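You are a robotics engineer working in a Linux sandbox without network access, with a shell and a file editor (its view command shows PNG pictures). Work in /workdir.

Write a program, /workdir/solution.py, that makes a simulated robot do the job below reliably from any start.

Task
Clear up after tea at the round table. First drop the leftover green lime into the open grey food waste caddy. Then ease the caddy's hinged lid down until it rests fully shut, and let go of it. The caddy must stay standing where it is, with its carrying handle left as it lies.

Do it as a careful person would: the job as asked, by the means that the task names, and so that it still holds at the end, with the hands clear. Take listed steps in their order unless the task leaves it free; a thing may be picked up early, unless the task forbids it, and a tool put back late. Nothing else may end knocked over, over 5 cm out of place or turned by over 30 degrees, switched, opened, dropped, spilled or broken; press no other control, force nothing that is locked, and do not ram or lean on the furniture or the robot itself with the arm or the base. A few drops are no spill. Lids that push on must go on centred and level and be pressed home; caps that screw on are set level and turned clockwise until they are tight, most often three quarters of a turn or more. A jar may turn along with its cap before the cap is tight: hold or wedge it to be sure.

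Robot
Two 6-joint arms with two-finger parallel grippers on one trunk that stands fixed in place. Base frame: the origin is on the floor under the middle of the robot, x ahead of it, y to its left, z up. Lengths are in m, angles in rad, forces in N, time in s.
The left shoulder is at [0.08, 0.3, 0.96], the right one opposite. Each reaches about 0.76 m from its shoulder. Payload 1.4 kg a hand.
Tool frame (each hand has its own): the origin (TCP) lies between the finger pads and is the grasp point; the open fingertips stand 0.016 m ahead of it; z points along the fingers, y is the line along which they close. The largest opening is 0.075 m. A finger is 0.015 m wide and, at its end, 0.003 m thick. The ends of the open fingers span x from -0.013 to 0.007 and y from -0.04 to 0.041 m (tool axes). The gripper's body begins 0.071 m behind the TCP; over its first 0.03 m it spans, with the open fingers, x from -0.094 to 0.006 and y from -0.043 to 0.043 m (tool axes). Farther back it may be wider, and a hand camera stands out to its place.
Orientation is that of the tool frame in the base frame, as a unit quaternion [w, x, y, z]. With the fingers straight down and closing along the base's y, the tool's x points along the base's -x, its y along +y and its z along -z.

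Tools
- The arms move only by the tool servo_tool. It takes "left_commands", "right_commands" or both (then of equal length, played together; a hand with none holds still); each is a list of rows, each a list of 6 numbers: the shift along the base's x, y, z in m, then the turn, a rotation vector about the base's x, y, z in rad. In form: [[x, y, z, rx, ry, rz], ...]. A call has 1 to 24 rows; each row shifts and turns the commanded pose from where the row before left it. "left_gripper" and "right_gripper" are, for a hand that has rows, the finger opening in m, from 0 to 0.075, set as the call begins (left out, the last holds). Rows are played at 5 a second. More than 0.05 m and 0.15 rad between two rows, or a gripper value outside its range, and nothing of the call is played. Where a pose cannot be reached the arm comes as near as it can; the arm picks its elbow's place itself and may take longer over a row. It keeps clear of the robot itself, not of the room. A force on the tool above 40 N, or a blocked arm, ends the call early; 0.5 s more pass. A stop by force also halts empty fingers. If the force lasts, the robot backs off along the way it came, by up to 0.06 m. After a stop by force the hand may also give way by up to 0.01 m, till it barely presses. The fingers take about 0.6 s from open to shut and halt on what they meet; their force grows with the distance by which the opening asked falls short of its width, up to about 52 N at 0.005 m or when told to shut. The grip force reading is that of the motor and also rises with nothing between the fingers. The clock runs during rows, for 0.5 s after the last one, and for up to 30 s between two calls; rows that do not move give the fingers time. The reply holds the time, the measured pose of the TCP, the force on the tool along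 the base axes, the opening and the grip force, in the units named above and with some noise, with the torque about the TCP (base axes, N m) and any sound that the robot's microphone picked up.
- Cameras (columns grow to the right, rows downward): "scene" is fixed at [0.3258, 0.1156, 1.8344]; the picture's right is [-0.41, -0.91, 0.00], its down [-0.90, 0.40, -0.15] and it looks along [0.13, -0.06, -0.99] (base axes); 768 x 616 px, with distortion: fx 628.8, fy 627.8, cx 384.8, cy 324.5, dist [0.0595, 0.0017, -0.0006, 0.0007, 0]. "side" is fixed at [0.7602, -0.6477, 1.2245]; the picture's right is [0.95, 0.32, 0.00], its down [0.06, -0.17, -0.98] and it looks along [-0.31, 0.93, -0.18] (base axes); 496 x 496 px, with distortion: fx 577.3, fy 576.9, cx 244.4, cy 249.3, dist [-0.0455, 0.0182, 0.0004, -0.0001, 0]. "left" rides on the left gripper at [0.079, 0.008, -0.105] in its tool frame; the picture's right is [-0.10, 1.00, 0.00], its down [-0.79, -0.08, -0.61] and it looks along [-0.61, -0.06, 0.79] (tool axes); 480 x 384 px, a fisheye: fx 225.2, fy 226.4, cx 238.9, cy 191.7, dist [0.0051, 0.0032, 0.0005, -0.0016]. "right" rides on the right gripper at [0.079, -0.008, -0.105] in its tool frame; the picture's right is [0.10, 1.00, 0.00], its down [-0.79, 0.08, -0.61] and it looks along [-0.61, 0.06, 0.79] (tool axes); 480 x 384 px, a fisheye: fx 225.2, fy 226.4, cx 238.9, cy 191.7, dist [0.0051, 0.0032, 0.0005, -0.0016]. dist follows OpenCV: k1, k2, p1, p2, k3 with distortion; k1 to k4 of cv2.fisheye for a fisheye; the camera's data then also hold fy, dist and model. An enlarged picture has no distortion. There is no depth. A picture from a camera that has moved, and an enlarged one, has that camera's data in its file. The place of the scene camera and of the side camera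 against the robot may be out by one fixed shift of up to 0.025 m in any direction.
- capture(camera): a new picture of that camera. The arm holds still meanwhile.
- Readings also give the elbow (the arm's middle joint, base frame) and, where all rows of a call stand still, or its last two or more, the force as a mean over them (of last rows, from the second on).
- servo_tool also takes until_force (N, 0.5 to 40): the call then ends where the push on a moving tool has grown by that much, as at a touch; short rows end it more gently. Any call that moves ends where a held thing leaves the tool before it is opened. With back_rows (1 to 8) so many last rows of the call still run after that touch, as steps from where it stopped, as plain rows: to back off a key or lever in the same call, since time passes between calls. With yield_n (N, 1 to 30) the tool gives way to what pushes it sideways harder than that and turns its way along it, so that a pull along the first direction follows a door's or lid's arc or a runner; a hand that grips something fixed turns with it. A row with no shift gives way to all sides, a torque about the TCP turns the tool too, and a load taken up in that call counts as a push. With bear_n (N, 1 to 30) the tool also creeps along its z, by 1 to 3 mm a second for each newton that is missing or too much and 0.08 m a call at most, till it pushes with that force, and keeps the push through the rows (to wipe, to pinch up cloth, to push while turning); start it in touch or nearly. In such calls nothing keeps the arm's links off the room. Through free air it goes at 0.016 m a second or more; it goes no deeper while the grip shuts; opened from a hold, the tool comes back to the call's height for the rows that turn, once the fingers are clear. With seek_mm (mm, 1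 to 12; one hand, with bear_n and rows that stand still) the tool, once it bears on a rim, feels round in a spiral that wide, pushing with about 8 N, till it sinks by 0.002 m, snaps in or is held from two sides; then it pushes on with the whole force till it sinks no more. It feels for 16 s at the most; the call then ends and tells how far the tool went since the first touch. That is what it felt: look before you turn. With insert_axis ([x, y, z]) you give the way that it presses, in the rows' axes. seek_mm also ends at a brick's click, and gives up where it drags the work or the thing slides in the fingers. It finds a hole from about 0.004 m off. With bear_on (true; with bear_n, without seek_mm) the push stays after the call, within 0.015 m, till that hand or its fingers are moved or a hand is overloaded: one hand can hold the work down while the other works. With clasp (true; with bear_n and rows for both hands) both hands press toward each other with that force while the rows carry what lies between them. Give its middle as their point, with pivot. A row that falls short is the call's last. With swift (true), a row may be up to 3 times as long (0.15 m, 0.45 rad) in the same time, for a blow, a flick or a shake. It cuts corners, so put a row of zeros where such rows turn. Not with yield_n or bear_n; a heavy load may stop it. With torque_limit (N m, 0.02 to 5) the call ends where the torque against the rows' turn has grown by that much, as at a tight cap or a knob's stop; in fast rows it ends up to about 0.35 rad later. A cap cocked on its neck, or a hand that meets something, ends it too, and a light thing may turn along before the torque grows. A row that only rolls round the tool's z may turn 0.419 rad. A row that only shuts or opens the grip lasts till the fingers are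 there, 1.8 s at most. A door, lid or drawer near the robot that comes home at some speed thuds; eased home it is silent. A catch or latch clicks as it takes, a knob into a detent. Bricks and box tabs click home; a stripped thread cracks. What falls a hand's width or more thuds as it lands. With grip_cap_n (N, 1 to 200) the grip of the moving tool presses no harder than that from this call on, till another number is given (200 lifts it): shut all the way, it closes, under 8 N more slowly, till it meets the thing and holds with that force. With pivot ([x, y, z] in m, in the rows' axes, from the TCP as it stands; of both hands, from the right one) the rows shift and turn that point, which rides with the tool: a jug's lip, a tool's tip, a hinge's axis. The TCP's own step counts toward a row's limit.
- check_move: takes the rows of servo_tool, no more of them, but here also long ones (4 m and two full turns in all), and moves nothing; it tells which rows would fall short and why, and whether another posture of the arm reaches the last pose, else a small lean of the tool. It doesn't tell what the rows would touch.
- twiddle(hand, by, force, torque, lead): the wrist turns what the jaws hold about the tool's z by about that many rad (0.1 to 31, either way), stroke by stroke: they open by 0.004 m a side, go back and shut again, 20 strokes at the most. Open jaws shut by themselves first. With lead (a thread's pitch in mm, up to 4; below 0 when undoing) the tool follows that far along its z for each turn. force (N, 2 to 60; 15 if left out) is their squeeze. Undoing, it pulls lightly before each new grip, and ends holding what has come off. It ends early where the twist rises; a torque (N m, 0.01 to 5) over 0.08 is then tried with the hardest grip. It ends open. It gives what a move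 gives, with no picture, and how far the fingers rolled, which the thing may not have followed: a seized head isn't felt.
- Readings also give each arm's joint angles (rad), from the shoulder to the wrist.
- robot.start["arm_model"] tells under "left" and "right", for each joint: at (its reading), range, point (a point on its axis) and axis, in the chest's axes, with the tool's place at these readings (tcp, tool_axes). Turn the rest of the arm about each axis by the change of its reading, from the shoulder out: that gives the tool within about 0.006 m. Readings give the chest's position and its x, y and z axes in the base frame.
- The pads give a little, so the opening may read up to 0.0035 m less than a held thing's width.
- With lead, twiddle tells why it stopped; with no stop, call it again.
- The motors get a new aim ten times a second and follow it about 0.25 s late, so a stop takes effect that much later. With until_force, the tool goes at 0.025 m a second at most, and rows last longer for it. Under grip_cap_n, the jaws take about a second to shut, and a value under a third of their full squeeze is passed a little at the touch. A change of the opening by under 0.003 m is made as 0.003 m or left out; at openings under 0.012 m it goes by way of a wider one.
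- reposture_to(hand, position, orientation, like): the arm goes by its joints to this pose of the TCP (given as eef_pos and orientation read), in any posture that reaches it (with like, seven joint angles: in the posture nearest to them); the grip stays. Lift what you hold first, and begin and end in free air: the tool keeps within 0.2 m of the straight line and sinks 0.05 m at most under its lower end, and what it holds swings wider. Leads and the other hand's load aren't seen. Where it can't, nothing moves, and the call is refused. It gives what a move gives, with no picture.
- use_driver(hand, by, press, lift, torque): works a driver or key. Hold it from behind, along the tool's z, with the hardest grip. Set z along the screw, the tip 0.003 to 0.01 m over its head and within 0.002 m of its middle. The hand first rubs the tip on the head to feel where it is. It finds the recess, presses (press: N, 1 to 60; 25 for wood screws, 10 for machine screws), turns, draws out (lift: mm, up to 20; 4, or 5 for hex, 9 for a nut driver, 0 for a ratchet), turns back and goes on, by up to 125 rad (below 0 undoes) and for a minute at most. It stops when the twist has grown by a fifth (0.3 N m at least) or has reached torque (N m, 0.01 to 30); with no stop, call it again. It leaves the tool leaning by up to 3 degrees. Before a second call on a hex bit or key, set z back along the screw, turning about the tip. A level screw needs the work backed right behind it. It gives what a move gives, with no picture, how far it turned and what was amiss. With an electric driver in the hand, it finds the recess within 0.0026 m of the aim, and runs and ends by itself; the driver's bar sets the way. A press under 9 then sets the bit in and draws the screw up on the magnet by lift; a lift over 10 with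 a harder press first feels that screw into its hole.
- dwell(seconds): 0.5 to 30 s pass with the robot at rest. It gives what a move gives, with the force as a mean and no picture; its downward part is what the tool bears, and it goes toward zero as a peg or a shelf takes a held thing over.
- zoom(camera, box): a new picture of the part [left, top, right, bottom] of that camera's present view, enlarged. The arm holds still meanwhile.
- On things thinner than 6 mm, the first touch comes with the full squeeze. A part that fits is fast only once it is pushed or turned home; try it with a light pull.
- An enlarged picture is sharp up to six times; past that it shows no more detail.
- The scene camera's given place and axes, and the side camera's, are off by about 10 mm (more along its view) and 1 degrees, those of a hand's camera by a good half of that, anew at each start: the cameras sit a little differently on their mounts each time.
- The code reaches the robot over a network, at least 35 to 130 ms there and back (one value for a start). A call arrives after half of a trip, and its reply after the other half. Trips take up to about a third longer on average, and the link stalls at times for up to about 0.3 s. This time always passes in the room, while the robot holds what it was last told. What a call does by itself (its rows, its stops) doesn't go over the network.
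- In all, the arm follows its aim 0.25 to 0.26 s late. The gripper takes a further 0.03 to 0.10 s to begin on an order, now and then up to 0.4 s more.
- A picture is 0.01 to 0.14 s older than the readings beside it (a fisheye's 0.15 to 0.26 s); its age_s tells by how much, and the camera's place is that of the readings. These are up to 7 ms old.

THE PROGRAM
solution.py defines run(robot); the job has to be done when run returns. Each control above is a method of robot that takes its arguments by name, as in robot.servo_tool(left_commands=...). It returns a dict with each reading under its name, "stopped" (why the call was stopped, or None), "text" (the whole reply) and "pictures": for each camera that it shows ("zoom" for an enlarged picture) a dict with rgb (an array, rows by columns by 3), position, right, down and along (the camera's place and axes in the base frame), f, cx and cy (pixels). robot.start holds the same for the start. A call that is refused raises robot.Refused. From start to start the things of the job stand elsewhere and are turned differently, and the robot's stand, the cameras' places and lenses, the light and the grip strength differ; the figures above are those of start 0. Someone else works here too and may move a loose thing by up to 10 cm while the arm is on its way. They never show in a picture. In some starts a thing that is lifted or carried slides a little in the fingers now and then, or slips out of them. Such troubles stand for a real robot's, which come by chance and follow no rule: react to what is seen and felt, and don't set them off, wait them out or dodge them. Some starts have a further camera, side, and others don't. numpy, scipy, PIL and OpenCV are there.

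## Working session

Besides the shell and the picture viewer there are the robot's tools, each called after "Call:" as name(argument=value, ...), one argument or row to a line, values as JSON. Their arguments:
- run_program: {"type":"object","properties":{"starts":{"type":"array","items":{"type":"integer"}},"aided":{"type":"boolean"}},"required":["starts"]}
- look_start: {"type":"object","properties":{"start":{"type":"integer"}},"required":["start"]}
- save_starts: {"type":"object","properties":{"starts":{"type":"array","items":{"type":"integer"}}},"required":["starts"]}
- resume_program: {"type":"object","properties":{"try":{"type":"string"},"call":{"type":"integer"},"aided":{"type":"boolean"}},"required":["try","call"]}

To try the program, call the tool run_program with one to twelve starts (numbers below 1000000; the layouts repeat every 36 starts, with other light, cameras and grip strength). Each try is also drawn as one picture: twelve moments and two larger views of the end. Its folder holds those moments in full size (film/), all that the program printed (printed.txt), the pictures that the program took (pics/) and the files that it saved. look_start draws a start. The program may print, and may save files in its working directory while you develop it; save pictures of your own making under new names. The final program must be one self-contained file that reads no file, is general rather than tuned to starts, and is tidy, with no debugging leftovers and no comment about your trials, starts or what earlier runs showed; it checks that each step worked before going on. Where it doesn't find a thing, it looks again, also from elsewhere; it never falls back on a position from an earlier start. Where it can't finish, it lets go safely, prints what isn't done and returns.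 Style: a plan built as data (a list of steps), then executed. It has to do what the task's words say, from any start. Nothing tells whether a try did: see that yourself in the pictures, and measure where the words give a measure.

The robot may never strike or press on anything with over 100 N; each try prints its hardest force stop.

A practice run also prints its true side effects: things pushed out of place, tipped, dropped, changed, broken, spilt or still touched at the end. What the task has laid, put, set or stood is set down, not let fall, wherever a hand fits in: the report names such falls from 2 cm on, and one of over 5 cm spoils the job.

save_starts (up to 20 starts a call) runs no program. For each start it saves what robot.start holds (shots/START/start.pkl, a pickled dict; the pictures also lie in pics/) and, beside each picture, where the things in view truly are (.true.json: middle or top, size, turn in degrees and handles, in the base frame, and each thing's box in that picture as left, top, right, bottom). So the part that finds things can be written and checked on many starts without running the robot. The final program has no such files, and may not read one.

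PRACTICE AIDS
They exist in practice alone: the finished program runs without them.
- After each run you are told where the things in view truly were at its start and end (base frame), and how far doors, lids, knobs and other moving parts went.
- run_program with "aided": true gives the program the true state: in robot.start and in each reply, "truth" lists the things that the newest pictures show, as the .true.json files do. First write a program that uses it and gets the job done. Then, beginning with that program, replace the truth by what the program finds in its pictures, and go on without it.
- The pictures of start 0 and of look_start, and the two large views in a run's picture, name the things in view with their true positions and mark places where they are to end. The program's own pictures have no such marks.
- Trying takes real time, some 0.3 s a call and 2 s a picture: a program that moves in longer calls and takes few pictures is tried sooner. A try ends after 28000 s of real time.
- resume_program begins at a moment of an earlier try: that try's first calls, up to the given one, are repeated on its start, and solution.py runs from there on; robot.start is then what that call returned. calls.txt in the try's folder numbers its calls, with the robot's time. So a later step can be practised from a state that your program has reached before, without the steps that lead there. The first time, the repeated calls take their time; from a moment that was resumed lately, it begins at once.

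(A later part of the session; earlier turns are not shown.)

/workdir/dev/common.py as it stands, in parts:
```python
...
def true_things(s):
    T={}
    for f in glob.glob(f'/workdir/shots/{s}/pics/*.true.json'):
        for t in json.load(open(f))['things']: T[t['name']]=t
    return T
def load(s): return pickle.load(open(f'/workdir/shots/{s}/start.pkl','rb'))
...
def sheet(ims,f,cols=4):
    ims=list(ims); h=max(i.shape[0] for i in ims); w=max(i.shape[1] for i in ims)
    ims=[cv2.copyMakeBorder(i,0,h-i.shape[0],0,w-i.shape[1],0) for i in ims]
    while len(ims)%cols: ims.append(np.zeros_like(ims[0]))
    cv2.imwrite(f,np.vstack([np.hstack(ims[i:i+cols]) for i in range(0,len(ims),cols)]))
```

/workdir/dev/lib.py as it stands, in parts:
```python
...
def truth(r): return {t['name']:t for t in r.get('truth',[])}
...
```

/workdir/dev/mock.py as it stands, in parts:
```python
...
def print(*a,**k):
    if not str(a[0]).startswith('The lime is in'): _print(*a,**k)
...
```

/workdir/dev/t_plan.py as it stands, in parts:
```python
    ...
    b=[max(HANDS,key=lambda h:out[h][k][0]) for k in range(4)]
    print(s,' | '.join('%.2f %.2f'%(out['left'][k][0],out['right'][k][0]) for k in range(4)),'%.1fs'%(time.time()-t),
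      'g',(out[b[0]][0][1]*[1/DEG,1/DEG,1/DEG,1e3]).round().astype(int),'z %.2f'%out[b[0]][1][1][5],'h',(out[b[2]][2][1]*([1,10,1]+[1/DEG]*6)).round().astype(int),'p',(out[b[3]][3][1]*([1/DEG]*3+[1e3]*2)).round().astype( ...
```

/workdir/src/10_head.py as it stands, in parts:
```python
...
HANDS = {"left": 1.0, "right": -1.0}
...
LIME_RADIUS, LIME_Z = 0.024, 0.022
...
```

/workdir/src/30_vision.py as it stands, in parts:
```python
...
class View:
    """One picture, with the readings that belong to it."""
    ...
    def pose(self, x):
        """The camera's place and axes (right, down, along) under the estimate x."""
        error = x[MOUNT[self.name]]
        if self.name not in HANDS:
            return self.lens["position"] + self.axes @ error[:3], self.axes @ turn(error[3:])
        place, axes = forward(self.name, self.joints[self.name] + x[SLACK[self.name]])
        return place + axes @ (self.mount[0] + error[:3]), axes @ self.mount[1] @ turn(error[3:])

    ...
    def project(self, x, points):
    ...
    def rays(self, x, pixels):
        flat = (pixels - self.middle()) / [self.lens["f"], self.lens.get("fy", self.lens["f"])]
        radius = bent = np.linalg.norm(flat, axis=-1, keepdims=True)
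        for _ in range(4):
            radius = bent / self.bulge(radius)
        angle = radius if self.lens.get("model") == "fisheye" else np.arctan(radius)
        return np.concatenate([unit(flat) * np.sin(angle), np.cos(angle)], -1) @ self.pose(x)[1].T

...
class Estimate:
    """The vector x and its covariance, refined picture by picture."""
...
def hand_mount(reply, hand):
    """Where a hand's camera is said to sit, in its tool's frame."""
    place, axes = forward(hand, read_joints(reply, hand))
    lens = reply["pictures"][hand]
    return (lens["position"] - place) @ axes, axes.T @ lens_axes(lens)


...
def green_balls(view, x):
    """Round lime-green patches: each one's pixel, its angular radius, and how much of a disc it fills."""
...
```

```bash
cd /workdir; cat src/50_job.py src/60_steps.py
```

```text
# ---------------------------------------------------------------- looking and moving

GRIP_FORCE, LIME_WIDTHS = 25, (0.034, 0.064)
PRESS_FORCES = (5, 7, 9, 12, 15, 19, 24)
# Places for a hand's camera and what it looks at, in the caddy's frame.
HIGH_LOOKOUTS = [([-0.22, y, 0.5], [0, 0, 0.15]) for y in (0.2, -0.2)]
LIME_LOOKOUTS = [([0, -0.01, 0.36], [0, 0, 0])] + [
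    ([0.25 * x, 0.28 * y, 0.3], [0.2 * x, 0.2 * y, 0]) for x, y in [(-1, 0), (0, 1), (1, 0), (0, -1)]]


def tool_rows(hand, joints):
    """The tool's shifts and turns from each set of joint angles to the next."""
    places, axes = forward(hand, joints)
    return np.hstack([np.diff(places, axis=0), turn_between(axes[:-1], axes[1:])])


def row_sizes(rows, step):
    return np.maximum(np.linalg.norm(rows[:, :3], axis=1), np.linalg.norm(rows[:, 3:], axis=1) / 3.6) / step


class Job:
    """The robot, and what is known so far."""

    def __init__(self, robot):
        self.robot, self.reading, self.estimate = robot, robot.start, Estimate()
        self.home = {hand: read_joints(robot.start, hand) for hand in HANDS}
        self.last_look, self.mounts, self.cups = dict(self.home), {}, []
        self.lime_lies = self.carrying = self.lid_in_hand = self.clicked = False
        self.mishaps = dict.fromkeys(HANDS, 0)
        self.drag = {hand: np.zeros(6) for hand in HANDS}
        self.hand = self.grasp = self.hold = None

    @property
    def x(self):
        return self.estimate.x

    def call(self, control, **arguments):
        reply = control(**arguments)
        self.reading = {**self.reading, **reply}
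        self.clicked = self.clicked or "click" in str(reply.get("heard"))
        return self.reading

    def joints(self, hand):
        return read_joints(self.reading, hand) + self.x[SLACK[hand]]

    def opening(self, hand):
        return self.reading[hand + "_opening"]

    def holds_lime(self):
        return LIME_WIDTHS[0] < self.opening(self.hand) < LIME_WIDTHS[1]

    def look(self, camera):
        if camera in HANDS:
            self.call(self.robot.dwell, seconds=0.5)
        reply = self.call(self.robot.capture, camera=camera)
        if camera in HANDS:
            q = read_joints(reply, camera)
            self.estimate.loosen(SLACK[camera], 0.12 * DEG + 0.005 * np.abs(q - self.last_look[camera]).max())
            self.last_look[camera] = q
            self.mounts.setdefault(camera, hand_mount(reply, camera))
        return View(camera, reply, self.mounts.get(camera))

    def check_caddy(self, hand):
        """Refine the estimate by the caddy in a new picture of this hand's, and tell whether it matched."""
        return self.estimate.check_caddy(self.look(hand))

    def tie_in(self, view):
        """Correct a hand's place by the lime, where both its camera and the overhead one show that."""
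        if self.estimate.spot_lime(self.look("scene")):
            self.estimate.spot_lime(view, unmoved=True)

    def caddy_stayed(self):
        """Search for the caddy anew from above, and tell whether it still stands about where it did."""
        before = to_world(self.x, rim_ring(0, 0))
        self.estimate.spot_caddy(self.look("scene"))
        return np.linalg.norm(to_world(self.x, rim_ring(0, 0)) - before, axis=1).max() < 0.015

    def look_around(self, spot, lookouts):
        """Look from above, then with a hand's camera from each lookout, until spot finds its thing."""
        if spot(self.look("scene")):
            return True
        for eye, target in lookouts:
            try:
                hand, lookout = self.choose(lambda planner: planner.lookout(eye, np.array(target)))
                self.take_over(hand)
                self.travel(hand, lookout_pose(hand, self.x, lookout))
            except Failed:
                continue
            if spot(self.look(hand)) or spot(self.look("scene")):
                return True
        return False

    def planner(self, hand, other_at_home=False):
        other = next(name for name in HANDS if name != hand)
        q = self.home[other] + self.x[SLACK[other]] if other_at_home else self.joints(other)
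        return Planner(hand, self.joints(hand), self.x, self.cups, arm_balls(other, q, FULLY_OPEN), self.lime_lies)

    def choose(self, plan):
        """The hand that does something best, and its parameters. The one in use is preferred, till it fails."""
        plans = {hand: plan(self.planner(hand, other_at_home=True)) for hand in HANDS}
        hand = max(HANDS, key=lambda name: plans[name][0] + 0.2 * (name == self.hand) - 0.15 * self.mishaps[name])
        if np.isinf(plans[hand][0]):
            raise Failed("neither hand gets there without touching something")
        return hand, plans[hand][1]

    def take_over(self, hand):
        """Make this the hand in use; the other one goes back to where it began."""
        if self.hand not in (None, hand):
            self.travel(self.hand, forward(self.hand, self.home[self.hand] + self.x[SLACK[self.hand]]))
        self.hand = hand

    def send(self, hand, rows):
        """Play rows, end at rest, and see that nothing stopped the arm and that it has kept its load."""
        rows = np.vstack([rows, np.zeros(6)])
        for call in np.array_split(rows, (len(rows) + 23) // 24):
            self.call(self.robot.servo_tool, **{hand + "_commands": call.tolist()})
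            if self.carrying and not self.holds_lime():
                raise Failed("the lime has slipped out")
            if self.reading["stopped"]:
                raise Failed(self.reading["stopped"])

    def play(self, hand, path, step):
        """Shift the commanded pose as along these joint angles, leading each joint by its friction."""
        fine = np.vstack([np.linspace(start, end, 30) for start, end in zip(path, path[1:])])
        work = np.cumsum(row_sizes(tool_rows(hand, fine), step) + 1e-9)
        marks = np.cumsum([0, 0.5] + [1] * int(work[-1]) + [0.5])
        joints = np.column_stack([np.interp(marks / marks[-1] * work[-1], np.append(0, work), q) for q in fine.T])
        drags = [self.drag[hand]]
        for change in np.diff(joints, axis=0):
            drags.append(np.clip(drags[-1] + 2 * change, -FRICTION, FRICTION))
        self.drag[hand], rows = drags[-1], tool_rows(hand, joints + drags)
        parts = np.ceil(row_sizes(rows, 0.041) + 1e-9).astype(int)
        self.send(hand, (rows / parts[:, None]).repeat(parts, 0))

    def push_down(self, hand, force):
        """With the fingertips in touch, load the soft joints until they press with this force, and unload them."""
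        q = read_joints(self.reading, hand)
        places, axes = forward(hand, q + 1e-4 * np.vstack([np.zeros(6), np.eye(6)]))
        heights = (places + axes @ FINGERTIP)[:, 2]
        give = (heights[0] - heights[1:]) / 1e-4 / STIFFNESS
        self.send(hand, tool_rows(hand, q + np.outer(np.interp(range(24), [0, 12, 15, 23], [0, force, force, 0]), give)))

    def miss(self, hand, joints):
        """How far the tool is from its pose at these read joint angles; a turn counts as a shift."""
        row = tool_rows(hand, np.array([read_joints(self.reading, hand), joints]))[0]
        return max(np.linalg.norm(row[:3]), 0.1 * np.linalg.norm(row[3:]))

    def move(self, hand, joints, step=0.035, within=0.02):
        """Go through these true joint angles, then correct until the tool is about that near the last."""
        path = np.atleast_2d(joints) - self.x[SLACK[hand]]
        self.play(hand, [read_joints(self.reading, hand), *path], step)
        for _ in range(3):
            if not within < self.miss(hand, path[-1]) < 0.035:
                break
            now = read_joints(self.reading, hand)
            self.play(hand, [now, now + 0.8 * (path[-1] - now)], step)
        if self.miss(hand, path[-1]) > within + 0.01:
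            raise Failed(f"the {hand} arm did not get where it was sent")

    def follow(self, hand, poses, step=0.012, within=0.02):
        self.move(hand, inverse(hand, *poses)[0], step, within)

    def travel(self, hand, pose, within=0.02):
        self.move(hand, self.planner(hand).route(pose, self.opening(hand), self.carrying)[1:], within=within)

    def draw_back(self, hand, distance, rise=0.0, step=0.012):
        place, axes = forward(hand, self.joints(hand))
        self.follow(hand, (np.linspace(place, place - distance * axes[:, 2] + rise * UP, 4)[1:], axes), step)

    def set_jaws(self, hand, opening, rows=4):
        if abs(opening - self.opening(hand)) > 0.002:
            self.call(self.robot.servo_tool, grip_cap_n=GRIP_FORCE,
                      **{hand + "_commands": [[0.0] * 6] * rows, hand + "_gripper": opening})


# ---------------------------------------------------------------- the steps

def find_caddy(job):
    """Find the caddy and the cups, and tie the hands' cameras in."""
    views = [job.look(hand) for hand in HANDS]
    for view in views:
        job.estimate.absorb(view, finger_outline, 0.45)
    if not job.look_around(job.estimate.spot_caddy, HIGH_LOOKOUTS):
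        raise Failed("the caddy is not in sight")
    for view in views:
        job.tie_in(view)
    for view in views:
        job.estimate.check_caddy(view, least=GOOD_MATCH)


def lime_is_inside(job):
    return beyond_rim(to_caddy(job.x, job.x[LIME])) < -0.02


def find_lime(job):
    job.lime_lies = job.look_around(job.estimate.spot_lime, LIME_LOOKOUTS)
    if not job.lime_lies:
        raise Failed("the lime is not in sight")


def lime_stayed(job):
    """Measure the lime with the hand's camera, and tell whether it still lies about where it did."""
    before, view = job.x[LIME], job.look(job.hand)
    job.tie_in(view)
    job.estimate.check_caddy(view)
    return job.estimate.spot_lime(view) and np.linalg.norm(job.x[LIME] - before) < 0.025


def pick_up_lime(job):
    if job.carrying:
        return
    job.caddy_stayed()
    job.cups = find_cups(job.look("scene"), job.x)
    find_lime(job)
    if lime_is_inside(job):
        return
    hand, job.grasp = job.choose(Planner.fetch)
    job.take_over(hand)
    job.travel(hand, grasp_pose(hand, job.x, job.grasp, STAND_OFF))
    job.set_jaws(hand, FULLY_OPEN)
    if not lime_stayed(job) or not job.caddy_stayed():
        raise Failed("things are no longer where they were")
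    job.follow(hand, grasp_pose(hand, job.x, job.grasp, np.array([STAND_OFF - 0.01, 0.04])), within=0.004)
    if not lime_stayed(job):
        raise Failed("the lime is no longer where it was")
    job.follow(hand, grasp_pose(hand, job.x, job.grasp, np.array([0.035, 0.0])), step=0.008, within=0.004)
    job.set_jaws(hand, 0.0, rows=7)
    if not job.holds_lime():
        job.set_jaws(hand, FULLY_OPEN)
        raise Failed("the fingers missed the lime")
    job.carrying, job.lime_lies = True, False
    job.draw_back(hand, STAND_OFF, step=0.02)


def drop_lime(job):
    if not job.carrying:
        return
    merit, drop = job.planner(job.hand).drop()
    if np.isinf(merit):
        raise Failed("the hand cannot get over the caddy")
    job.travel(job.hand, drop_pose(job.hand, job.x, drop), within=0.01)
    if not job.caddy_stayed():
        raise Failed("the caddy is no longer where it was")
    job.carrying = False
    job.set_jaws(job.hand, FULLY_OPEN, rows=7)


def check_lime(job):
    find_lime(job)
    if not lime_is_inside(job):
        raise Failed("the lime lies outside the caddy")
    job.lime_lies = False


def lid_is_down(job):
    """Look from above whether the lid stands open or lies on the caddy."""
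    if not job.look_around(lambda view: job.estimate.spot_caddy(view, [LID_OPEN, LID_ON_CATCH]), HIGH_LOOKOUTS):
        raise Failed("the caddy is not in sight")
    return job.x[LID] < LID_LOW


def take_lid(job):
    """Put the jaws loosely round the edge of the open lid."""
    if job.hold is not None and lid_is_down(job):
        return
    hand, job.hold = job.choose(Planner.hold)
    job.take_over(hand)
    job.travel(hand, lid_pose(job.x, job.hold, job.x[LID], STAND_OFF))
    job.set_jaws(hand, FULLY_OPEN)
    if not job.caddy_stayed():
        raise Failed("the caddy is no longer where it was")
    seen = job.check_caddy(hand)
    job.follow(hand, lid_pose(job.x, job.hold, job.x[LID], np.array([STAND_OFF - 0.01, 0.045])), within=0.004)
    if not job.check_caddy(hand) and not seen:
        raise Failed("the hand's camera does not show the lid where it should be")
    job.follow(hand, lid_pose(job.x, job.hold, job.x[LID], np.array([0.04, 0.0])), within=0.003)
    job.set_jaws(hand, LID_JAWS)
    job.lid_in_hand = True


def ease_lid(job):
    """Tip the lid over, carry it down on the lower finger, and slide that out just above the rim."""
    if not job.lid_in_hand:
        return
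    hand, angle = job.hand, job.x[LID]
    for goal, step in [(60 * DEG, 0.008), (30 * DEG, 0.012), (LID_LOW, 0.008)]:
        job.follow(hand, lid_pose(job.x, job.hold, np.linspace(angle, goal, 7)[1:]), step)
        angle = goal
        job.estimate.assume(LID, job.planner(hand).lid_on_finger(job.joints(hand), LID_JAWS), 1.5 * DEG)
        job.check_caddy(hand)
    joints = inverse(hand, *lid_pose(job.x, job.hold, np.linspace(angle, LID_ON_CATCH, 40)))[0]
    above_rim = job.planner(hand).gaps(joints, LID_JAWS)["body"].min(1) > 0.003
    job.move(hand, joints[:max(1, np.cumprod(above_rim).sum())], step=0.004, within=0.004)
    job.estimate.assume(LID, LID_ON_CATCH, 1.5 * DEG)
    job.lid_in_hand = False
    job.draw_back(hand, 0.05, rise=0.006, step=0.007)
    if not lid_is_down(job):
        raise Failed("the lid has stayed open")


def press_lid(job):
    """Press on the lid's front with shut fingers, harder and harder, until its catch clicks."""
    if job.clicked:
        return
    hand, press = job.choose(Planner.press)
    job.take_over(hand)
    job.set_jaws(hand, 0.0)
    job.travel(hand, press_pose(hand, job.x, press, 0.04))
    job.check_caddy(hand)
    job.follow(hand, press_pose(hand, job.x, press, np.array([0.035, 0.0])), step=0.008)
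    for force in PRESS_FORCES:
        job.push_down(hand, force)
        if job.clicked:
            break
    job.draw_back(hand, 0.0, rise=0.05)
    if not job.clicked:
        raise Failed("the lid's catch did not click")


def clear_hands(job):
    job.take_over(None)
    if not lid_is_down(job):
        raise Failed("the lid does not look shut")


def let_go(job, for_good):
    """Free the hand after a step has failed.

    It keeps a lime that it holds, or at the very end puts it back. A lid that could fall is stood open again.
    """
    hand = job.hand
    if hand is None:
        return
    job.mishaps[hand] += 1
    job.carrying = job.carrying and job.holds_lime()
    if job.carrying and not for_good:
        return
    if job.carrying:
        job.travel(hand, grasp_pose(hand, job.x, job.grasp, STAND_OFF))
        job.follow(hand, grasp_pose(hand, job.x, job.grasp, np.array([0.04, 0.0])), step=0.008)
        job.carrying = False
        job.set_jaws(hand, FULLY_OPEN)
    if job.lid_in_hand:
        job.lid_in_hand, angle = False, job.planner(hand).jaw_angle(job.joints(hand))
        job.estimate.assume(LID, LID_OPEN if angle > LID_LOW else LID_ON_CATCH, 2 * DEG)
        if angle > LID_LOW:
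            job.follow(hand, lid_pose(job.x, job.hold, np.linspace(angle, LID_OPEN, 12)))
    place, axes = forward(hand, job.joints(hand))
    joints = inverse(hand, place - np.array([[0.0], [0.05]]) * axes[:, 2], axes)[0]
    here, back = job.planner(hand).clearance(joints, job.opening(hand))
    if here < min(back, AMPLE_GAP):
        job.draw_back(hand, 0.05)
    if for_good:
        job.take_over(None)


# Each step: its name, what does it, and the step from which to begin again where it fails.
PLAN = [
    ("find the caddy", find_caddy, find_caddy),
    ("pick up the lime", pick_up_lime, pick_up_lime),
    ("drop the lime into the caddy", drop_lime, pick_up_lime),
    ("see that the lime is in the caddy", check_lime, pick_up_lime),
    ("take the lid by its edge", take_lid, take_lid),
    ("ease the lid down", ease_lid, take_lid),
    ("press the lid home", press_lid, take_lid),
    ("take the hands clear", clear_hands, clear_hands),
]
MOST_TRIES = 6


def run(robot):
    job, steps = Job(robot), [step for _, step, _ in PLAN]
    at, failures = 0, [0] * len(PLAN)
    for _ in range(MOST_TRIES * len(PLAN) ** 2):
        name, step, again_from = PLAN[at]
        try:
            step(job)
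            at += 1
        except (Failed, robot.Refused) as trouble:
            print(f"Could not {name}: {trouble}.")
            failures[at] += 1
            try:
                let_go(job, for_good=failures[at] == MOST_TRIES)
            except (Failed, robot.Refused) as trouble:
                print(f"Could not get the hand clear: {trouble}.")
            if failures[at] == MOST_TRIES:
                break
            at = steps.index(again_from)
        if at == len(PLAN):
            print("The lime is in the caddy, and the lid is shut.")
            return
    print("Not done: " + "; ".join(name for name, _, _ in PLAN[at:]) + ".")
```

```bash
cd /workdir; cat dev/t_lime.py; echo ------; cat dev/t_lime2.py; echo -----; cat dev/common.py; echo ----; cat dev/debug.py; echo ----; cat dev/summ.py; echo; cat dev/watchdog.py; cat dev/mock.py
```

```text
exec(open('/workdir/dev/common.py').read())
R={};crops=[]
for s in range(36):
    d=load(s); L=np.array(true_things(s)['lime']['centre'])+[0,0,0.003]
    for cam in d['pictures']:
        E=Estimate(); v=View(cam,d,hand_mount(d,cam) if cam in HANDS else None); eye=v.pose(E.x)[0]
        u=v.project(E.x,L); hit=False
        for pix,a,f in green_balls(v,E.x):
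            ray=v.rays(E.x,pix); t=(0.747-eye[2])/ray[2]; P=eye+t*ray
            if np.linalg.norm(pix-u)<35: R.setdefault(cam,[]).append((a*np.linalg.norm(L-eye)*1000,f,np.linalg.norm(P-L)*1000)); hit=True
            elif t>0 and 0.012<a*t<0.04: print('false',s,cam,P,round(a*t,4),round(f,2))
        if not hit and v.contains(u):
            c=cv2.copyMakeBorder(v.lens['rgb'],50,50,50,50,0)[int(u[1]):int(u[1])+100,int(u[0]):int(u[0])+100,::-1]
            crops.append(cv2.putText(cv2.resize(c,(150,150)),f'{s}{cam[:2]}',(2,12),0,0.45,(255,255,255)))
for c in R: print(c,len(R[c])); print(np.percentile(R[c],[0,10,50,90,100],axis=0).T)
sheet(crops,'dev/a.png',10)
------
exec(open('dev/common.py').read())
import re
from multiprocessing import Pool
base=load(0)
def one(d):
    out=[]; truth={}; L=None
    for l in open(d+'/log.txt'):
        m=re.match(r'(\d+) t[\d.]+ .*? lid (\S+) (\[.*?\])? ?(\[.*?\])?',l)
        if m:
            if m[4]: L=eval(m[4])
            truth[int(m[1])]=(m[2],L)
    s=int(d.split('start')[-1])%36; C=true_caddy(true_things(s))
    for f in sorted(glob.glob(d+'/pics/*.png')):
        n,cam=os.path.basename(f)[:-4].split('_')[:2]; n=int(n)
        if n==0 or cam=='side': continue
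        lid,L=truth[max(k for k in truth if k<=max(n-1,2))]
        if lid!='108.0' or L is None: continue
        lens=json.load(open(f[:-3]+'json')); lens={k:(np.array(v) if isinstance(v,list) else v) for k,v in lens.items()}; lens['rgb']=cv2.imread(f)[...,::-1]
        v=View('scene',{**base,'pictures':{'scene':lens}}); E=Estimate(); E.x[CADDY]=C
        for i in MOUNT['scene']: E.cov[i,i]=1e-12
        u=v.project(E.x,np.array(L)); ok=E.spot_lime(v); balls=green_balls(v,E.x)
        if not ok and not v.contains(u): continue
        err=np.linalg.norm(E.x[LIME]-L) if ok else -1
        c=v.project(E.x,E.x[LIME]) if ok else u; far=np.linalg.norm((E.x[LIME] if ok else L)-lens['position']); r=LIME_RADIUS/far*lens['f']
        k=40/max(r,8)*(1 if ok else 0.5); M=np.float32([[k,0,64-k*c[0]],[0,k,64-k*c[1]]])
        im=cv2.warpAffine((255*(lens['rgb'][...,::-1]/255.)**0.6).astype('u1'),M,(128,128))
        b=min(balls,key=lambda b:np.linalg.norm(b[0]-c)) if balls else (c,0,0)
        if ok: cv2.circle(im,tuple(np.int32(M@[*b[0],1])),int(b[1]*lens['f']*k),(255,0,255),1)
        cv2.putText(im,'%s %d%s %.2f'%(d.split('start')[-1],n,cam[0],b[2]),(1,10),0,0.38,(255,255,0),1)
        out.append((cam,ok,err,b[2],L[2],im))
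    return out
if __name__=='__main__':
    R=sum(Pool(2).map(one,sum([sorted(glob.glob('runs/%s_start*'%a)) for a in sys.argv[1:]],[])),[])
    for sc in (True,False):
        Q=[r for r in R if (r[0]=='scene')==sc]; print('scene' if sc else 'hand',len(Q),'found',sum(r[1] for r in Q),'far off',sum(r[2]>0.05 for r in Q),'filled<0.78',sum(r[1] and r[3]<0.78 for r in Q))
    hand=[r for r in R if r[0]!='scene']
    sel=[r for r in R if r[2]>0.05][:15]+[r for r in hand if not r[1]][:25]+sorted([r for r in hand if r[1]],key=lambda r:r[3])[:35]+sorted([r for r in R if r[0]=='scene' and r[1]],key=lambda r:r[3])[:15]
    sheet([r[5] for r in sel],'dev/a.png',15)
-----
import sys,json,pickle,glob,os,time
import numpy as np,cv2
np.set_printoptions(precision=3,suppress=True,linewidth=170)
for _f in sorted(glob.glob('/workdir/src/[0-9]*.py')): exec(compile(open(_f).read(),_f,'exec'))
def true_things(s):
    T={}
    for f in glob.glob(f'/workdir/shots/{s}/pics/*.true.json'):
        for t in json.load(open(f))['things']: T[t['name']]=t
    return T
def load(s): return pickle.load(open(f'/workdir/shots/{s}/start.pkl','rb'))
def true_caddy(T):
    c=T['food waste caddy']; return np.array(c['centre'][:2]+[c['yaw']*DEG])
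def wrap(a): return (a+np.pi)%(2*np.pi)-np.pi
def draw(view,x,outlines,scale=1,gamma=0.7):
    im=(255*(view.lens['rgb'][...,::-1]/255.)**gamma).astype('u1')
    im=cv2.resize(im,None,fx=scale,fy=scale,interpolation=cv2.INTER_CUBIC)
    for o in outlines:
        pl,al=o(view,x)
        if len(al):
            for u in view.project(x,pl(x)): cv2.circle(im,tuple(np.int32(((u+0.5)*scale-0.5)*8)),9,(0,255,0),-1,cv2.LINE_AA,3)
    return im
def sheet(ims,f,cols=4):
    ims=list(ims); h=max(i.shape[0] for i in ims); w=max(i.shape[1] for i in ims)
    ims=[cv2.copyMakeBorder(i,0,h-i.shape[0],0,w-i.shape[1],0) for i in ims]
    while len(ims)%cols: ims.append(np.zeros_like(ims[0]))
    cv2.imwrite(f,np.vstack([np.hstack(ims[i:i+cols]) for i in range(0,len(ims),cols)]))
----


# ---- practice instrumentation
import time as _time, pickle as _pickle
np.set_printoptions(precision=3, suppress=True, linewidth=200)
_LOG = open('log.txt', 'w'); _N = [0]; _REC = []
def _log(*a): print(*a, file=_LOG, flush=True)
def _truth(r): return {t['name']: t for t in r.get('truth', [])}
_call = Job.call
def _c(self, control, **a):
    self.reading = {k: v for k, v in self.reading.items() if k != 'heard'}
    r = _call(self, control, **a); _N[0] += 1; T = _truth(r); h = self.hand or 'left'
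    rows = a.get(h + '_commands')
    if 'seconds' in a and not r.get('heard'): return r
    _log(_N[0], 't%.1f' % r['clock'], a.get('camera') or ('rows%d d%s' % (len(rows), (np.sum(rows, 0)[:3] * 1000).round()) if rows else list(a)), h[0], np.array(r[h + '_eef_pos']), 'op', r[h + '_opening'], 'Fz', r[h + '_wrist_force'][2],
         'lid', T.get('food waste caddy lid', {}).get('now'), T.get('food waste caddy', {}).get('centre', ''), T.get('lime', {}).get('centre', ''), r.get('heard') or '', r['stopped'] or '', 'SHORT ' + r['text'].split('as the arm can')[-1][:130].replace('\n', ' ') if 'short' in r['text'] else '')
    return r
Job.call = _c
_bf = Estimate.best_fit; _last = [None]
def _b(self, *a, **k):
    _last[0] = _bf(self, *a, **k); return _last[0]
Estimate.best_fit = _b
_ab = Estimate.absorb
def _a(self, view, outline, least, starts=None):
    x0, c0 = self.x.copy(), self.cov.copy(); ok = _ab(self, view, outline, least, starts); x = _last[0][0]; sh = ''
    if view.name in HANDS:
        tcp = lambda y: to_caddy(y, forward(view.name, view.joints[view.name] + y[SLACK[view.name]])[0])
        J = np.array([tcp(y) - tcp(self.x) for y in self.x + 1e-6 * np.eye(SIZE)]).T / 1e-6
        sh = 'tcp in caddy %s shift %s sd %s' % ((tcp(self.x) * 1000).round(), ((tcp(x) - tcp(x0)) * 1000).round(1), (np.sqrt(np.diag(J @ self.cov @ J.T)) * 1000).round(1))
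    pl, al = outline(view, x)
    _log('   fit', view.name, outline.__name__[:5], ok, 'match %.2f n %d lid %.1f' % (_last[0][2], len(al), x[LID] / DEG), sh)
    if outline is caddy_outline:
        im = (255 * (np.asarray(view.lens['rgb'])[..., ::-1] / 255.) ** 0.7).astype('u1')
        if len(al):
            for u in view.project(x, pl(x)): cv2.circle(im, tuple(np.int32(u * 8)), 8, (0, 255, 0) if ok else (0, 0, 255), -1, cv2.LINE_AA, 3)
        cv2.putText(im, '%d %.2f' % (_N[0], _last[0][2]), (5, 22), 0, 0.7, (255, 255, 0), 2); cv2.imwrite('fit_%03d_%s.jpg' % (_N[0], view.name), im)
    return ok
Estimate.absorb = _a
_sl = Estimate.spot_lime
def _s(self, view, **k):
    ok = _sl(self, view, **k); _log('   lime', view.name, ok, self.x[LIME], [(round(b[1], 3), round(b[2], 2)) for b in green_balls(view, self.x)][:4]); return ok
Estimate.spot_lime = _s
_ch = Job.choose
def _h(self, plan):
    def p(planner):
        out = plan(planner); _log('   plan', planner.hand, '%.2f' % out[0], out[1]); return out
    return _ch(self, p)
Job.choose = _h
_print = print
def print(*a, **k):
    _print(*a, **k)
    if 'file' not in k: _print('##', *a, file=_LOG, flush=True)

_mv = Job.play
def _m(self, hand, path, *a, **k):
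    _mv(self, hand, path, *a, **k)
    _log('      err', ((forward(hand, read_joints(self.reading, hand))[0] - forward(hand, path[-1])[0]) * 1000).round(1), ((read_joints(self.reading, hand) - path[-1]) / DEG).round(1))
Job.play = _m
def _wrap(f):
    def g(job):
        _log('## step', f.__name__); f(job)
    return g
_W = {f: _wrap(f) for _, f, _ in PLAN}
PLAN = [(n, _W[f], _W[b]) for n, f, b in PLAN]
----
import sys,re,glob
for d in sorted(glob.glob('/workdir/runs/%s_start*'%sys.argv[1]),key=lambda s:int(s.split('start')[-1])):
    L=open(d+'/log.txt').read().split('\n'); out=[]; step=''; lids=[]; fits={}; cad=None; n=0; fz=0
    for l in L:
        if l.startswith('## step'): step=l.split()[-1][:5]; continue
        if l.startswith('##'):
            if 'is shut' not in l: out.append('<'+l[3:70]+'>')
            continue
        m=re.match(r'\s+fit (\w+) caddy (\w+) match ([\d.]+) n (\d+)',l)
        if m: fits[(n,m[1])]=m[1][0]+('' if m[2]=='True' else '!')+m[3][2:]; continue
        m=re.match(r'(\d+) t[\d.]+ (.*?) [lr] \[.*?\] op (\S+) Fz (\S+) lid (\S+) (\[.*?\])? ?(\[.*?\])?(.*)',l)
        if not m: continue
        n=int(m[1])
        if m[5]!='None' and step=='ease_' and (not lids or abs(lids[-1]-float(m[5]))>0.2): lids.append(float(m[5]))
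        if step=='press': fz=max(fz,abs(float(m[4])))
        if m[6]:
            c=eval(m[6])
            if cad and max(abs(c[0]-cad[0]),abs(c[1]-cad[1]))>0.0015: out.append('%d:%s caddy moved %.0f,%.0f'%(n,step,1000*(c[0]-cad[0]),1000*(c[1]-cad[1])))
            cad=c
        if m[8].strip(): out.append('%d:%s %s'%(n,step,m[8].strip()[:40]))
    print(d.split('/')[-1][4:],'|',' '.join(fits.values()),'| lid',*lids,'| Fz',fz,'|','; '.join(out))

import faulthandler as _fh, sys as _sys
_fh.dump_traceback_later(900, exit=True, file=open('watchdog.txt','w'))
exec(open('/workdir/dev/common.py').read())
class Refused(Exception): pass
class Mock:
    Refused=Refused
    def __init__(s,n,lime=None):
        s.d=load(n); T=true_things(n); s.caddy=true_caddy(T); s.lime=np.array((T['lime']['centre'][:2] if lime is None else list(lime))+[0.747])
        s.q={h:read_joints(s.d,h) for h in HANDS}; s.cmd={h:list(forward(h,s.q[h])) for h in HANDS}; s.op={h:0.075 for h in HANDS}
        s.held=None; s.t=0; s.calls=0; s.pics=0; s.minroom=9; s.start=s.reply(); s.push=0
    def reply(s,**k):
        r={'clock':s.t,'stopped':None,'text':'',**k}
        for h,sd in HANDS.items():
            q=s.q[h]; r[h+'_joint angles']=[-sd*q[0],q[1],0,q[2],q[3],np.pi/2-sd*q[4],-sd*q[5]]; r[h+'_opening']=s.op[h]
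        return r
    def capture(s,camera): s.pics+=1; return s.reply(pictures={camera:s.d['pictures'][camera]})
    def dwell(s,seconds): s.t+=seconds; return s.reply()
    def servo_tool(s,**a):
        s.calls+=1; heard=None
        for h in HANDS:
            rows=a.get(h+'_commands')
            if not rows: continue
            assert 1<=len(rows)<=24
            for r in np.array(rows):
                assert np.linalg.norm(r[:3])<=0.05 and np.linalg.norm(r[3:])<=0.15,r
                s.cmd[h]=[s.cmd[h][0]+r[:3],turn(r[3:])@s.cmd[h][1]]; s.q[h],room=inverse(h,*s.cmd[h]); s.minroom=min(s.minroom,room); s.t+=0.2; heard=heard or (s.op[h]==0 and s.cmd[h][0][2]<0.89 and 'click')
            s.t+=0.5
            if h+'_gripper' in a:
                g=a[h+'_gripper']; s.op[h]=g
                if g==0 and np.linalg.norm(s.cmd[h][0]-s.lime)<0.03: s.op[h]=0.047; s.held=h
                elif s.held==h: s.lime=np.r_[s.cmd[h][0][:2],0.75]; s.held=None; heard='thud'
        return s.reply(heard=heard)
class View:
    def __init__(s,name,*a): s.name=name
def sc(self,view,lids=None): self.x[CADDY]=M.caddy; self.x[SLACK['left']]=0; self.x[SLACK['right']]=0; return True
def sl(self,view,**k): self.x[LIME]=M.lime; return True
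Estimate.spot_caddy=sc; Estimate.spot_lime=sl; Estimate.absorb=lambda *a:True
find_cups=lambda v,x:[np.array(t['centre'][:2]) for n,t in true_things(S).items() if 'cup' in n]
_r=Planner.route; notes=[]
def rr(self,*a,**k):
    t=time.time(); p=_r(self,*a,**k); notes.append('%s%.1f/%.2f'%(self.hand[0].upper() if k else self.hand[0],np.linalg.norm(np.diff(p,axis=0)*LEVER,axis=1).sum(),forward(self.hand,p)[0][:,2].max())); return p
Planner.route=rr
_l=Planner.lid_on_finger
_db=Job.draw_back
def db(self,hand,dist,**k):
    if self.hold is not None and dist: notes.append('rest%.1f'%(self.planner(hand).lid_on_finger(self.joints(hand),LID_JAWS)/DEG))
    _db(self,hand,dist,**k)
Job.draw_back=db
_print=print
def print(*a,**k):
    if not str(a[0]).startswith('The lime is in'): _print(*a,**k)
if __name__=='__main__':
  for S in [int(a) for a in sys.argv[1:]] or range(36):
    M=Mock(S); notes.clear(); t=time.time(); run(M); print(S,'t%.0f calls %d pics %d room %.2f cpu %.0f'%(M.t,M.calls,M.pics,M.minroom,time.time()-t),*notes,flush=True)
```

```bash
cd /workdir; cat dev/t_16.py; cat dev/ed.py; ls shots | head -50; ls shots/16 shots/16/pics; cat shots/16/pics/*scene.true.json | head -80
```

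```text
exec(open('dev/common.py').read())
R=[]
for s in range(36):
    L=np.array(true_things(s)['lime']['centre']); R.append((round(min(np.linalg.norm((L-shoulder_axis(h))[:2]) for h in HANDS),3),s))
#(R)[::-1][:8])
s=16; d=load(s); T=true_things(s)#:(v['centre'],v.get('yaw')) for k,v in T.items()})
x=Estimate().x; x[CADDY]=true_caddy(T); x[LIME]=T['lime']['centre'][:2]+[0.747]
P=Planner('left',read_joints(d,'left'),x,[np.array(t['centre'][:2]) for n,t in T.items() if 'cup' in n],arm_balls('right',read_joints(d,'right'),0.075),True)

for dx in (0,0.006):
 x[LIME[0]]=0.752+dx
 for near in (0.006,0.003):
  for dep,lat in [(-0.010,0.008),(-0.013,0),(-0.013,0.008),(-0.016,0.008)]:
    def poses(draws):
        p,a=grasp_pose('left',x,draws[:,None],np.array([0.085,0.03,0.0])); return p+draws[:,None,4:5]*a[...,1],a
    def rate(draws): return P.rate(poses(draws),0*draws[:,0],0.075,close={"table":near,"lime":0.0})[0],0*draws[:,0]
    m,g=search(rate,[[95*DEG,135*DEG],*ANY_TURN[1:],[dep,0.008],[-lat,lat]]); q,room=inverse('left',*poses(g[None]))
    G=P.gaps(q[0,-1],0.075)
    print(dx,near,dep,lat,'leeway %.2f'%rate(g[None])[0][0],(g[:3]/DEG).round(),(g[3:]*1000).round(),'stretch %.1f'%(room[0,-1]*100),{k:round(v.min()*1000) for k,v in G.items() if k in('table','body','lime')},'hand-table %.0f'%(G['table'][FINGERS:].min()*1000))
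def sub(f, a, b):
    s = open(f).read(); assert s.count(a) == 1, (f, a, s.count(a)); open(f, 'w').write(s.replace(a, b))
def cut(f, a, z, b):
    s = open(f).read(); assert s.count(a) == 1, (f, a, s.count(a)); i = s.index(a); j = s.index(z, i); open(f, 'w').write(s[:i] + b + s[j:])
H, A, V, P, J, S = ['/workdir/src/%s.py' % n for n in ('10_head', '20_arm', '30_vision', '40_plan', '50_job', '60_steps')]
0
1
10
11
12
13
14
15
16
17
18
19
2
20
21
22
23
24
25
26
27
28
29
3
30
31
32
33
34
35
4
5
6
7
8
9
shots/16:
pics
start.pkl

shots/16/pics:
000_left.json
000_left.png
000_left.true.json
000_right.json
000_right.png
000_right.true.json
000_scene.json
000_scene.png
000_scene.true.json
000_side.json
000_side.png
000_side.true.json
{"time_s": 0.0, "things": [{"name": "lime", "centre": [0.752, 0.059, 0.744], "size": [0.052, 0.05, 0.048], "yaw": -98.0, "tilt": 26, "foot_top_z": [0.708, 0.78], "box": [321, 160, 353, 190]}, {"name": "food waste caddy", "centre": [0.489, -0.06, 0.819], "size": [0.216, 0.19, 0.188], "yaw": 158.0, "tilt": 0, "foot_top_z": [0.725, 0.913], "box": [322, 222, 496, 403]}, {"name": "food waste caddy lid", "centre": [0.439, -0.181, 1.004], "handles": [[0.428, -0.207, 1.1]], "moves": "turns", "axis": [0.92, -0.38, 0.0], "pivot": [0.452, -0.148, 0.914], "now": 108.0, "shut_open": [0.0, 108.0], "box": [451, 248, 581, 423]}, {"name": "cornflower teacup", "centre": [0.369, -0.243, 0.754], "size": [0.107, 0.084, 0.059], "yaw": -149.0, "tilt": 0, "foot_top_z": [0.725, 0.784], "box": [502, 380, 553, 444]}, {"name": "food waste caddy handle", "centre": [0.453, -0.147, 0.878], "handles": [[0.44, -0.177, 0.876]], "moves": "turns", "axis": [-0.92, 0.38, 0.0], "pivot": [0.489, -0.06, 0.885], "now": -94.0, "shut_open": [-94.0, 94.0], "box": [372, 238, 512, 429]}, {"name":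 "marigold teacup", "centre": [0.735, -0.298, 0.754], "size": [0.107, 0.084, 0.059], "yaw": -133.0, "tilt": 0, "foot_top_z": [0.725, 0.784], "box": [529, 151, 585, 209]}]}
```

```bash
cd /workdir; sed -i "s/    for cam in d\['pictures'\]:/    for cam in [c for c in d['pictures'] if c!='side']:/" dev/t_lime.py; timeout 200 python dev/t_lime.py 2>&1 | tail -40
```

```text
false 14 right [ 0.32  -0.608  0.747] 0.0292 0.39
false 15 scene [ 0.094 -0.471  0.747] 0.0177 0.4
false 15 right [ 0.304 -0.616  0.747] 0.0215 0.37
false 16 left [0.479 0.346 0.747] 0.0164 0.47
false 16 left [0.435 0.343 0.747] 0.015 0.39
false 17 right [ 0.315 -0.633  0.747] 0.0199 0.36
false 18 right [ 0.296 -0.602  0.747] 0.02 0.44
false 19 scene [0.18  0.182 0.747] 0.0318 0.46
false 19 right [ 0.34  -0.658  0.747] 0.0219 0.37
false 20 right [ 0.355 -0.67   0.747] 0.0324 0.43
false 21 right [ 0.329 -0.648  0.747] 0.0261 0.48
false 22 right [ 0.324 -0.611  0.747] 0.0333 0.5
false 23 right [ 0.315 -0.601  0.747] 0.0289 0.45
false 24 right [ 0.307 -0.627  0.747] 0.0168 0.39
false 27 right [ 0.319 -0.62   0.747] 0.0324 0.53
false 28 right [ 0.34  -0.617  0.747] 0.0348 0.55
false 29 scene [-0.189 -0.198  0.747] 0.0338 0.51
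false 29 right [ 0.321 -0.637  0.747] 0.0251 0.39
false 30 scene [ 0.175 -0.364  0.747] 0.0161 0.51
false 30 scene [-0.148 -0.147  0.747] 0.0202 0.67
false 30 scene [ 0.08  -0.774  0.747] 0.0364 0.55
false 30 right [ 0.319 -0.624  0.747] 0.0254 0.4
false 31 right [ 0.352 -0.649  0.747] 0.0353 0.45
false 32 right [ 0.147 -0.104  0.747] 0.0131 0.39
false 33 right [ 0.353 -0.657  0.747] 0.0331 0.51
false 34 scene [0.136 0.709 0.747] 0.0198 0.36
false 34 scene [0.168 0.942 0.747] 0.0286 0.47
false 35 right [ 0.33  -0.601  0.747] 0.0345 0.54
scene 36
[[23.849 24.731 25.479 26.285 26.798]
 [ 0.738  0.843  0.889  0.92   0.926]
 [ 3.275  7.854 21.712 36.115 42.35 ]]
left 34
[[23.354 23.647 24.76  25.875 26.22 ]
 [ 0.828  0.854  0.89   0.923  0.939]
 [ 1.178  9.901 19.192 35.089 44.403]]
right 29
[[20.781 21.131 22.572 23.986 26.32 ]
 [ 0.582  0.649  0.77   0.818  0.866]
 [ 6.026  9.122 27.007 52.833 73.634]]
```

```bash
cd /workdir; cat > dev/t_lime3.py <<'EOF'
exec(open('dev/common.py').read())
import re
from multiprocessing import Pool
base=load(0)
def cands(v,x,C):
    out=[]; eye=v.pose(x)[0]
    for pixel,radius,filled in green_balls(v,x):
        ray=v.rays(x,pixel); far=(0.747-eye[2])/min(ray[2],-0.01); place=eye+far*ray
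        ratio=radius*far/LIME_RADIUS
        if 0.2<place[0]<1 and abs(place[1])<0.5 and 0.4<ratio<1.4: out.append((pixel,radius,filled,ratio,place))
    return out
def crop(lens,c,r,text):
    k=30/max(r,6); M=np.float32([[k,0,64-k*c[0]],[0,k,64-k*c[1]]])
    im=cv2.warpAffine((255*(lens['rgb'][...,::-1]/255.)**0.7).astype('u1'),M,(128,128)); cv2.circle(im,(64,64),int(r*k),(255,0,255),1)
    for i,t in enumerate(text): cv2.putText(im,t,(1,10+112*i),0,0.38,(255,255,0),1)
    return im
def shots(s):
    d=load(s); T=true_things(s); L=np.array(T['lime']['centre']); out=[]
    for cam in ['scene','left','right']:
        E=Estimate(); v=View(cam,d,hand_mount(d,cam) if cam in HANDS else None); u=v.project(E.x,L)
        for p,r,f,ra,pl in cands(v,E.x,None):
            if np.linalg.norm(p-u)>35: out.append((f,ra,crop(v.lens,p,r*v.lens['f'],['%d%s f%.2f r%.2f'%(s,cam[0],f,ra),'%.2f %.2f'%tuple(pl[:2])])))
    return out
def one(d):
    out=[]; truth={}; L=None
    for l in open(d+'/log.txt'):
        m=re.match(r'(\d+) t[\d.]+ .*? lid (\S+) (\[.*?\])? ?(\[.*?\])?',l)
        if m:
            if m[4]: L=eval(m[4])
            truth[int(m[1])]=(m[2],L)
    s=int(d.split('start')[-1])
    for f in sorted(glob.glob(d+'/pics/*.png')):
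        n,cam=os.path.basename(f)[:-4].split('_')[:2]; n=int(n)
        if n==0 or cam=='side': continue
        lid,L=truth[max(k for k in truth if k<=max(n-1,2))]
        if L is None: continue
        lens=json.load(open(f[:-3]+'json')); lens={k:(np.array(v) if isinstance(v,list) else v) for k,v in lens.items()}; lens['rgb']=cv2.imread(f)[...,::-1]
        v=View('scene',{**base,'pictures':{'scene':lens}}); E=Estimate(); u=v.project(E.x,np.array(L))
        for p,r,fi,ra,pl in cands(v,E.x,None):
            if np.linalg.norm(p-u)>45 or L[2]>0.77: out.append((fi,ra,crop(lens,p,r*lens['f'],['%d/%d%s f%.2f r%.2f'%(s,n,cam[0],fi,ra),'%.2f %.2f z%.2f'%(*pl[:2],L[2])])))
    return out
if __name__=='__main__':
    P_=Pool(2)
    R=sum(P_.map(shots,range(36)),[])+sum(P_.map(one,sum([sorted(glob.glob('runs/%s_start*'%a)) for a in sys.argv[1:]],[])),[])
    print(len(R),'whole',sum(f>0.55 and 0.78<r<1.25 for f,r,_ in R))
    sheet([r[2] for r in sorted(R,key=lambda r:-r[0])][:60],'dev/a.png',12)
EOF
timeout 500 python dev/t_lime3.py 015 021
```

```text
47 whole 2
```

View /workdir/dev/a.png

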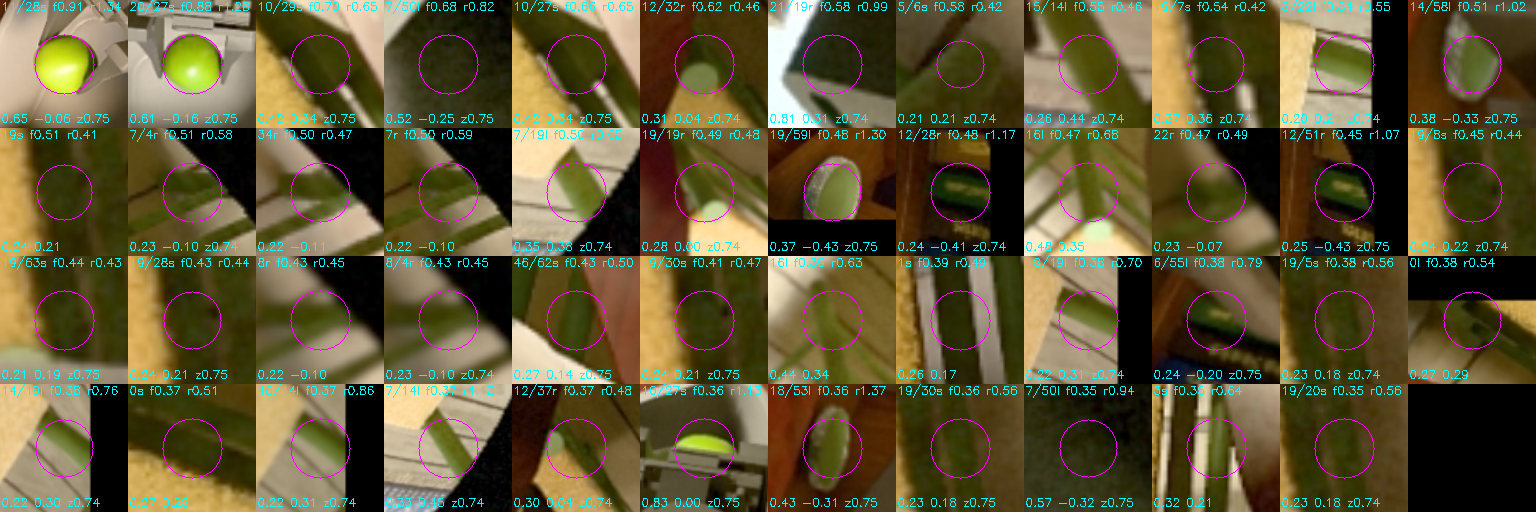

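```bash
cd /workdir; cat > dev/t_lime4.py <<'EOF'
exec(open('dev/t_lime3.py').read().split("def shots")[0])
def stats(v,p,r):
    yy,xx=np.mgrid[:v.rgb.shape[0],:v.rgb.shape[1]]; m=np.hypot(xx-p[0],yy-p[1])<r*v.lens['f']*0.9
    red,green,blue=v.rgb[m].T; viv=2*green-red-blue; k=(viv>np.minimum(0.55*(green+8),30))&(green>0.93*red)&(blue<0.66*green)
    return [np.percentile(green[k],90),np.percentile(viv[k],90),np.median((blue/(green+1))[k]),np.median((red/(green+1))[k]),np.median((viv/(green+8))[k])]
def one(d):
    out=[]; truth={}; L=None
    for l in open(d+'/log.txt'):
        m=re.match(r'(\d+) t[\d.]+ .*? lid (\S+) (\[.*?\])? ?(\[.*?\])?',l)
        if m:
            if m[4]: L=eval(m[4])
            truth[int(m[1])]=(m[2],L)
    s=int(d.split('start')[-1])
    for f in sorted(glob.glob(d+'/pics/*.png')):
        n,cam=os.path.basename(f)[:-4].split('_')[:2]; n=int(n)
        if cam=='side' or n==0: continue
        lid,L=truth[max(k for k in truth if k<=max(n-1,2))]
        if L is None or L[2]>0.77: continue
        lens=json.load(open(f[:-3]+'json')); lens={k:(np.array(v) if isinstance(v,list) else v) for k,v in lens.items()}; lens['rgb']=cv2.imread(f)[...,::-1]
        v=View('scene',{**base,'pictures':{'scene':lens}}); E=Estimate(); u=v.project(E.x,np.array(L))
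        for p,r,fi,ra,pl in cands(v,E.x,None):
            st=stats(v,p,r); out.append((np.linalg.norm(p-u)<45,fi,ra,*st,crop(lens,p,r*lens['f'],['%d/%d%s f%.2f r%.2f'%(s,n,cam[0],fi,ra),'g%.0f v%.0f b%.2f'%tuple(st[:3])])))
    return out
if __name__=='__main__':
    R=sum(Pool(2).map(one,sum([sorted(glob.glob('runs/%s_start*'%a)) for a in sys.argv[1:]],[])),[])
    A=np.array([r[:-1] for r in R],float)
    print('fill ratio g90 viv90 b/g r/g viv/g')
    for t in (1,0): print(t,(A[:,0]==t).sum()); print(np.percentile(A[A[:,0]==t][:,1:],[0,2,10,50,90,100],axis=0))
    T=[r for r in R if r[0]]
    sheet([r[-1] for r in sorted(T,key=lambda r:r[4])[:24]]+[r[-1] for r in sorted([r for r in R if not r[0]],key=lambda r:-r[4])[:24]],'dev/a.png',12)
EOF
timeout 500 python dev/t_lime4.py 015 021
```

```text
fill ratio g90 viv90 b/g r/g viv/g
1 243
[[  0.354   0.417  17.91   20.836   0.006   0.636   0.76 ]
 [  0.441   0.607  29.687  34.861   0.009   0.706   0.786]
 [  0.682   0.914  46.925  55.714   0.013   0.745   0.906]
 [  0.877   1.045 159.12  154.203   0.033   0.807   1.026]
 [  0.922   1.1   227.977 221.89    0.076   0.868   1.101]
 [  0.938   1.197 254.593 267.71    0.317   0.952   1.136]]
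0 36
[[  0.351   0.415  22.526  18.137   0.024   0.483   0.587]
 [  0.354   0.419  22.829  18.708   0.027   0.562   0.592]
 [  0.364   0.437  28.345  27.657   0.05    0.799   0.668]
 [  0.448   0.649  51.271  43.172   0.103   0.92    0.757]
 [  0.674   1.221 159.256  86.391   0.243   0.969   0.901]
 [  0.907   1.374 253.148 249.947   0.348   1.025   1.107]]
```

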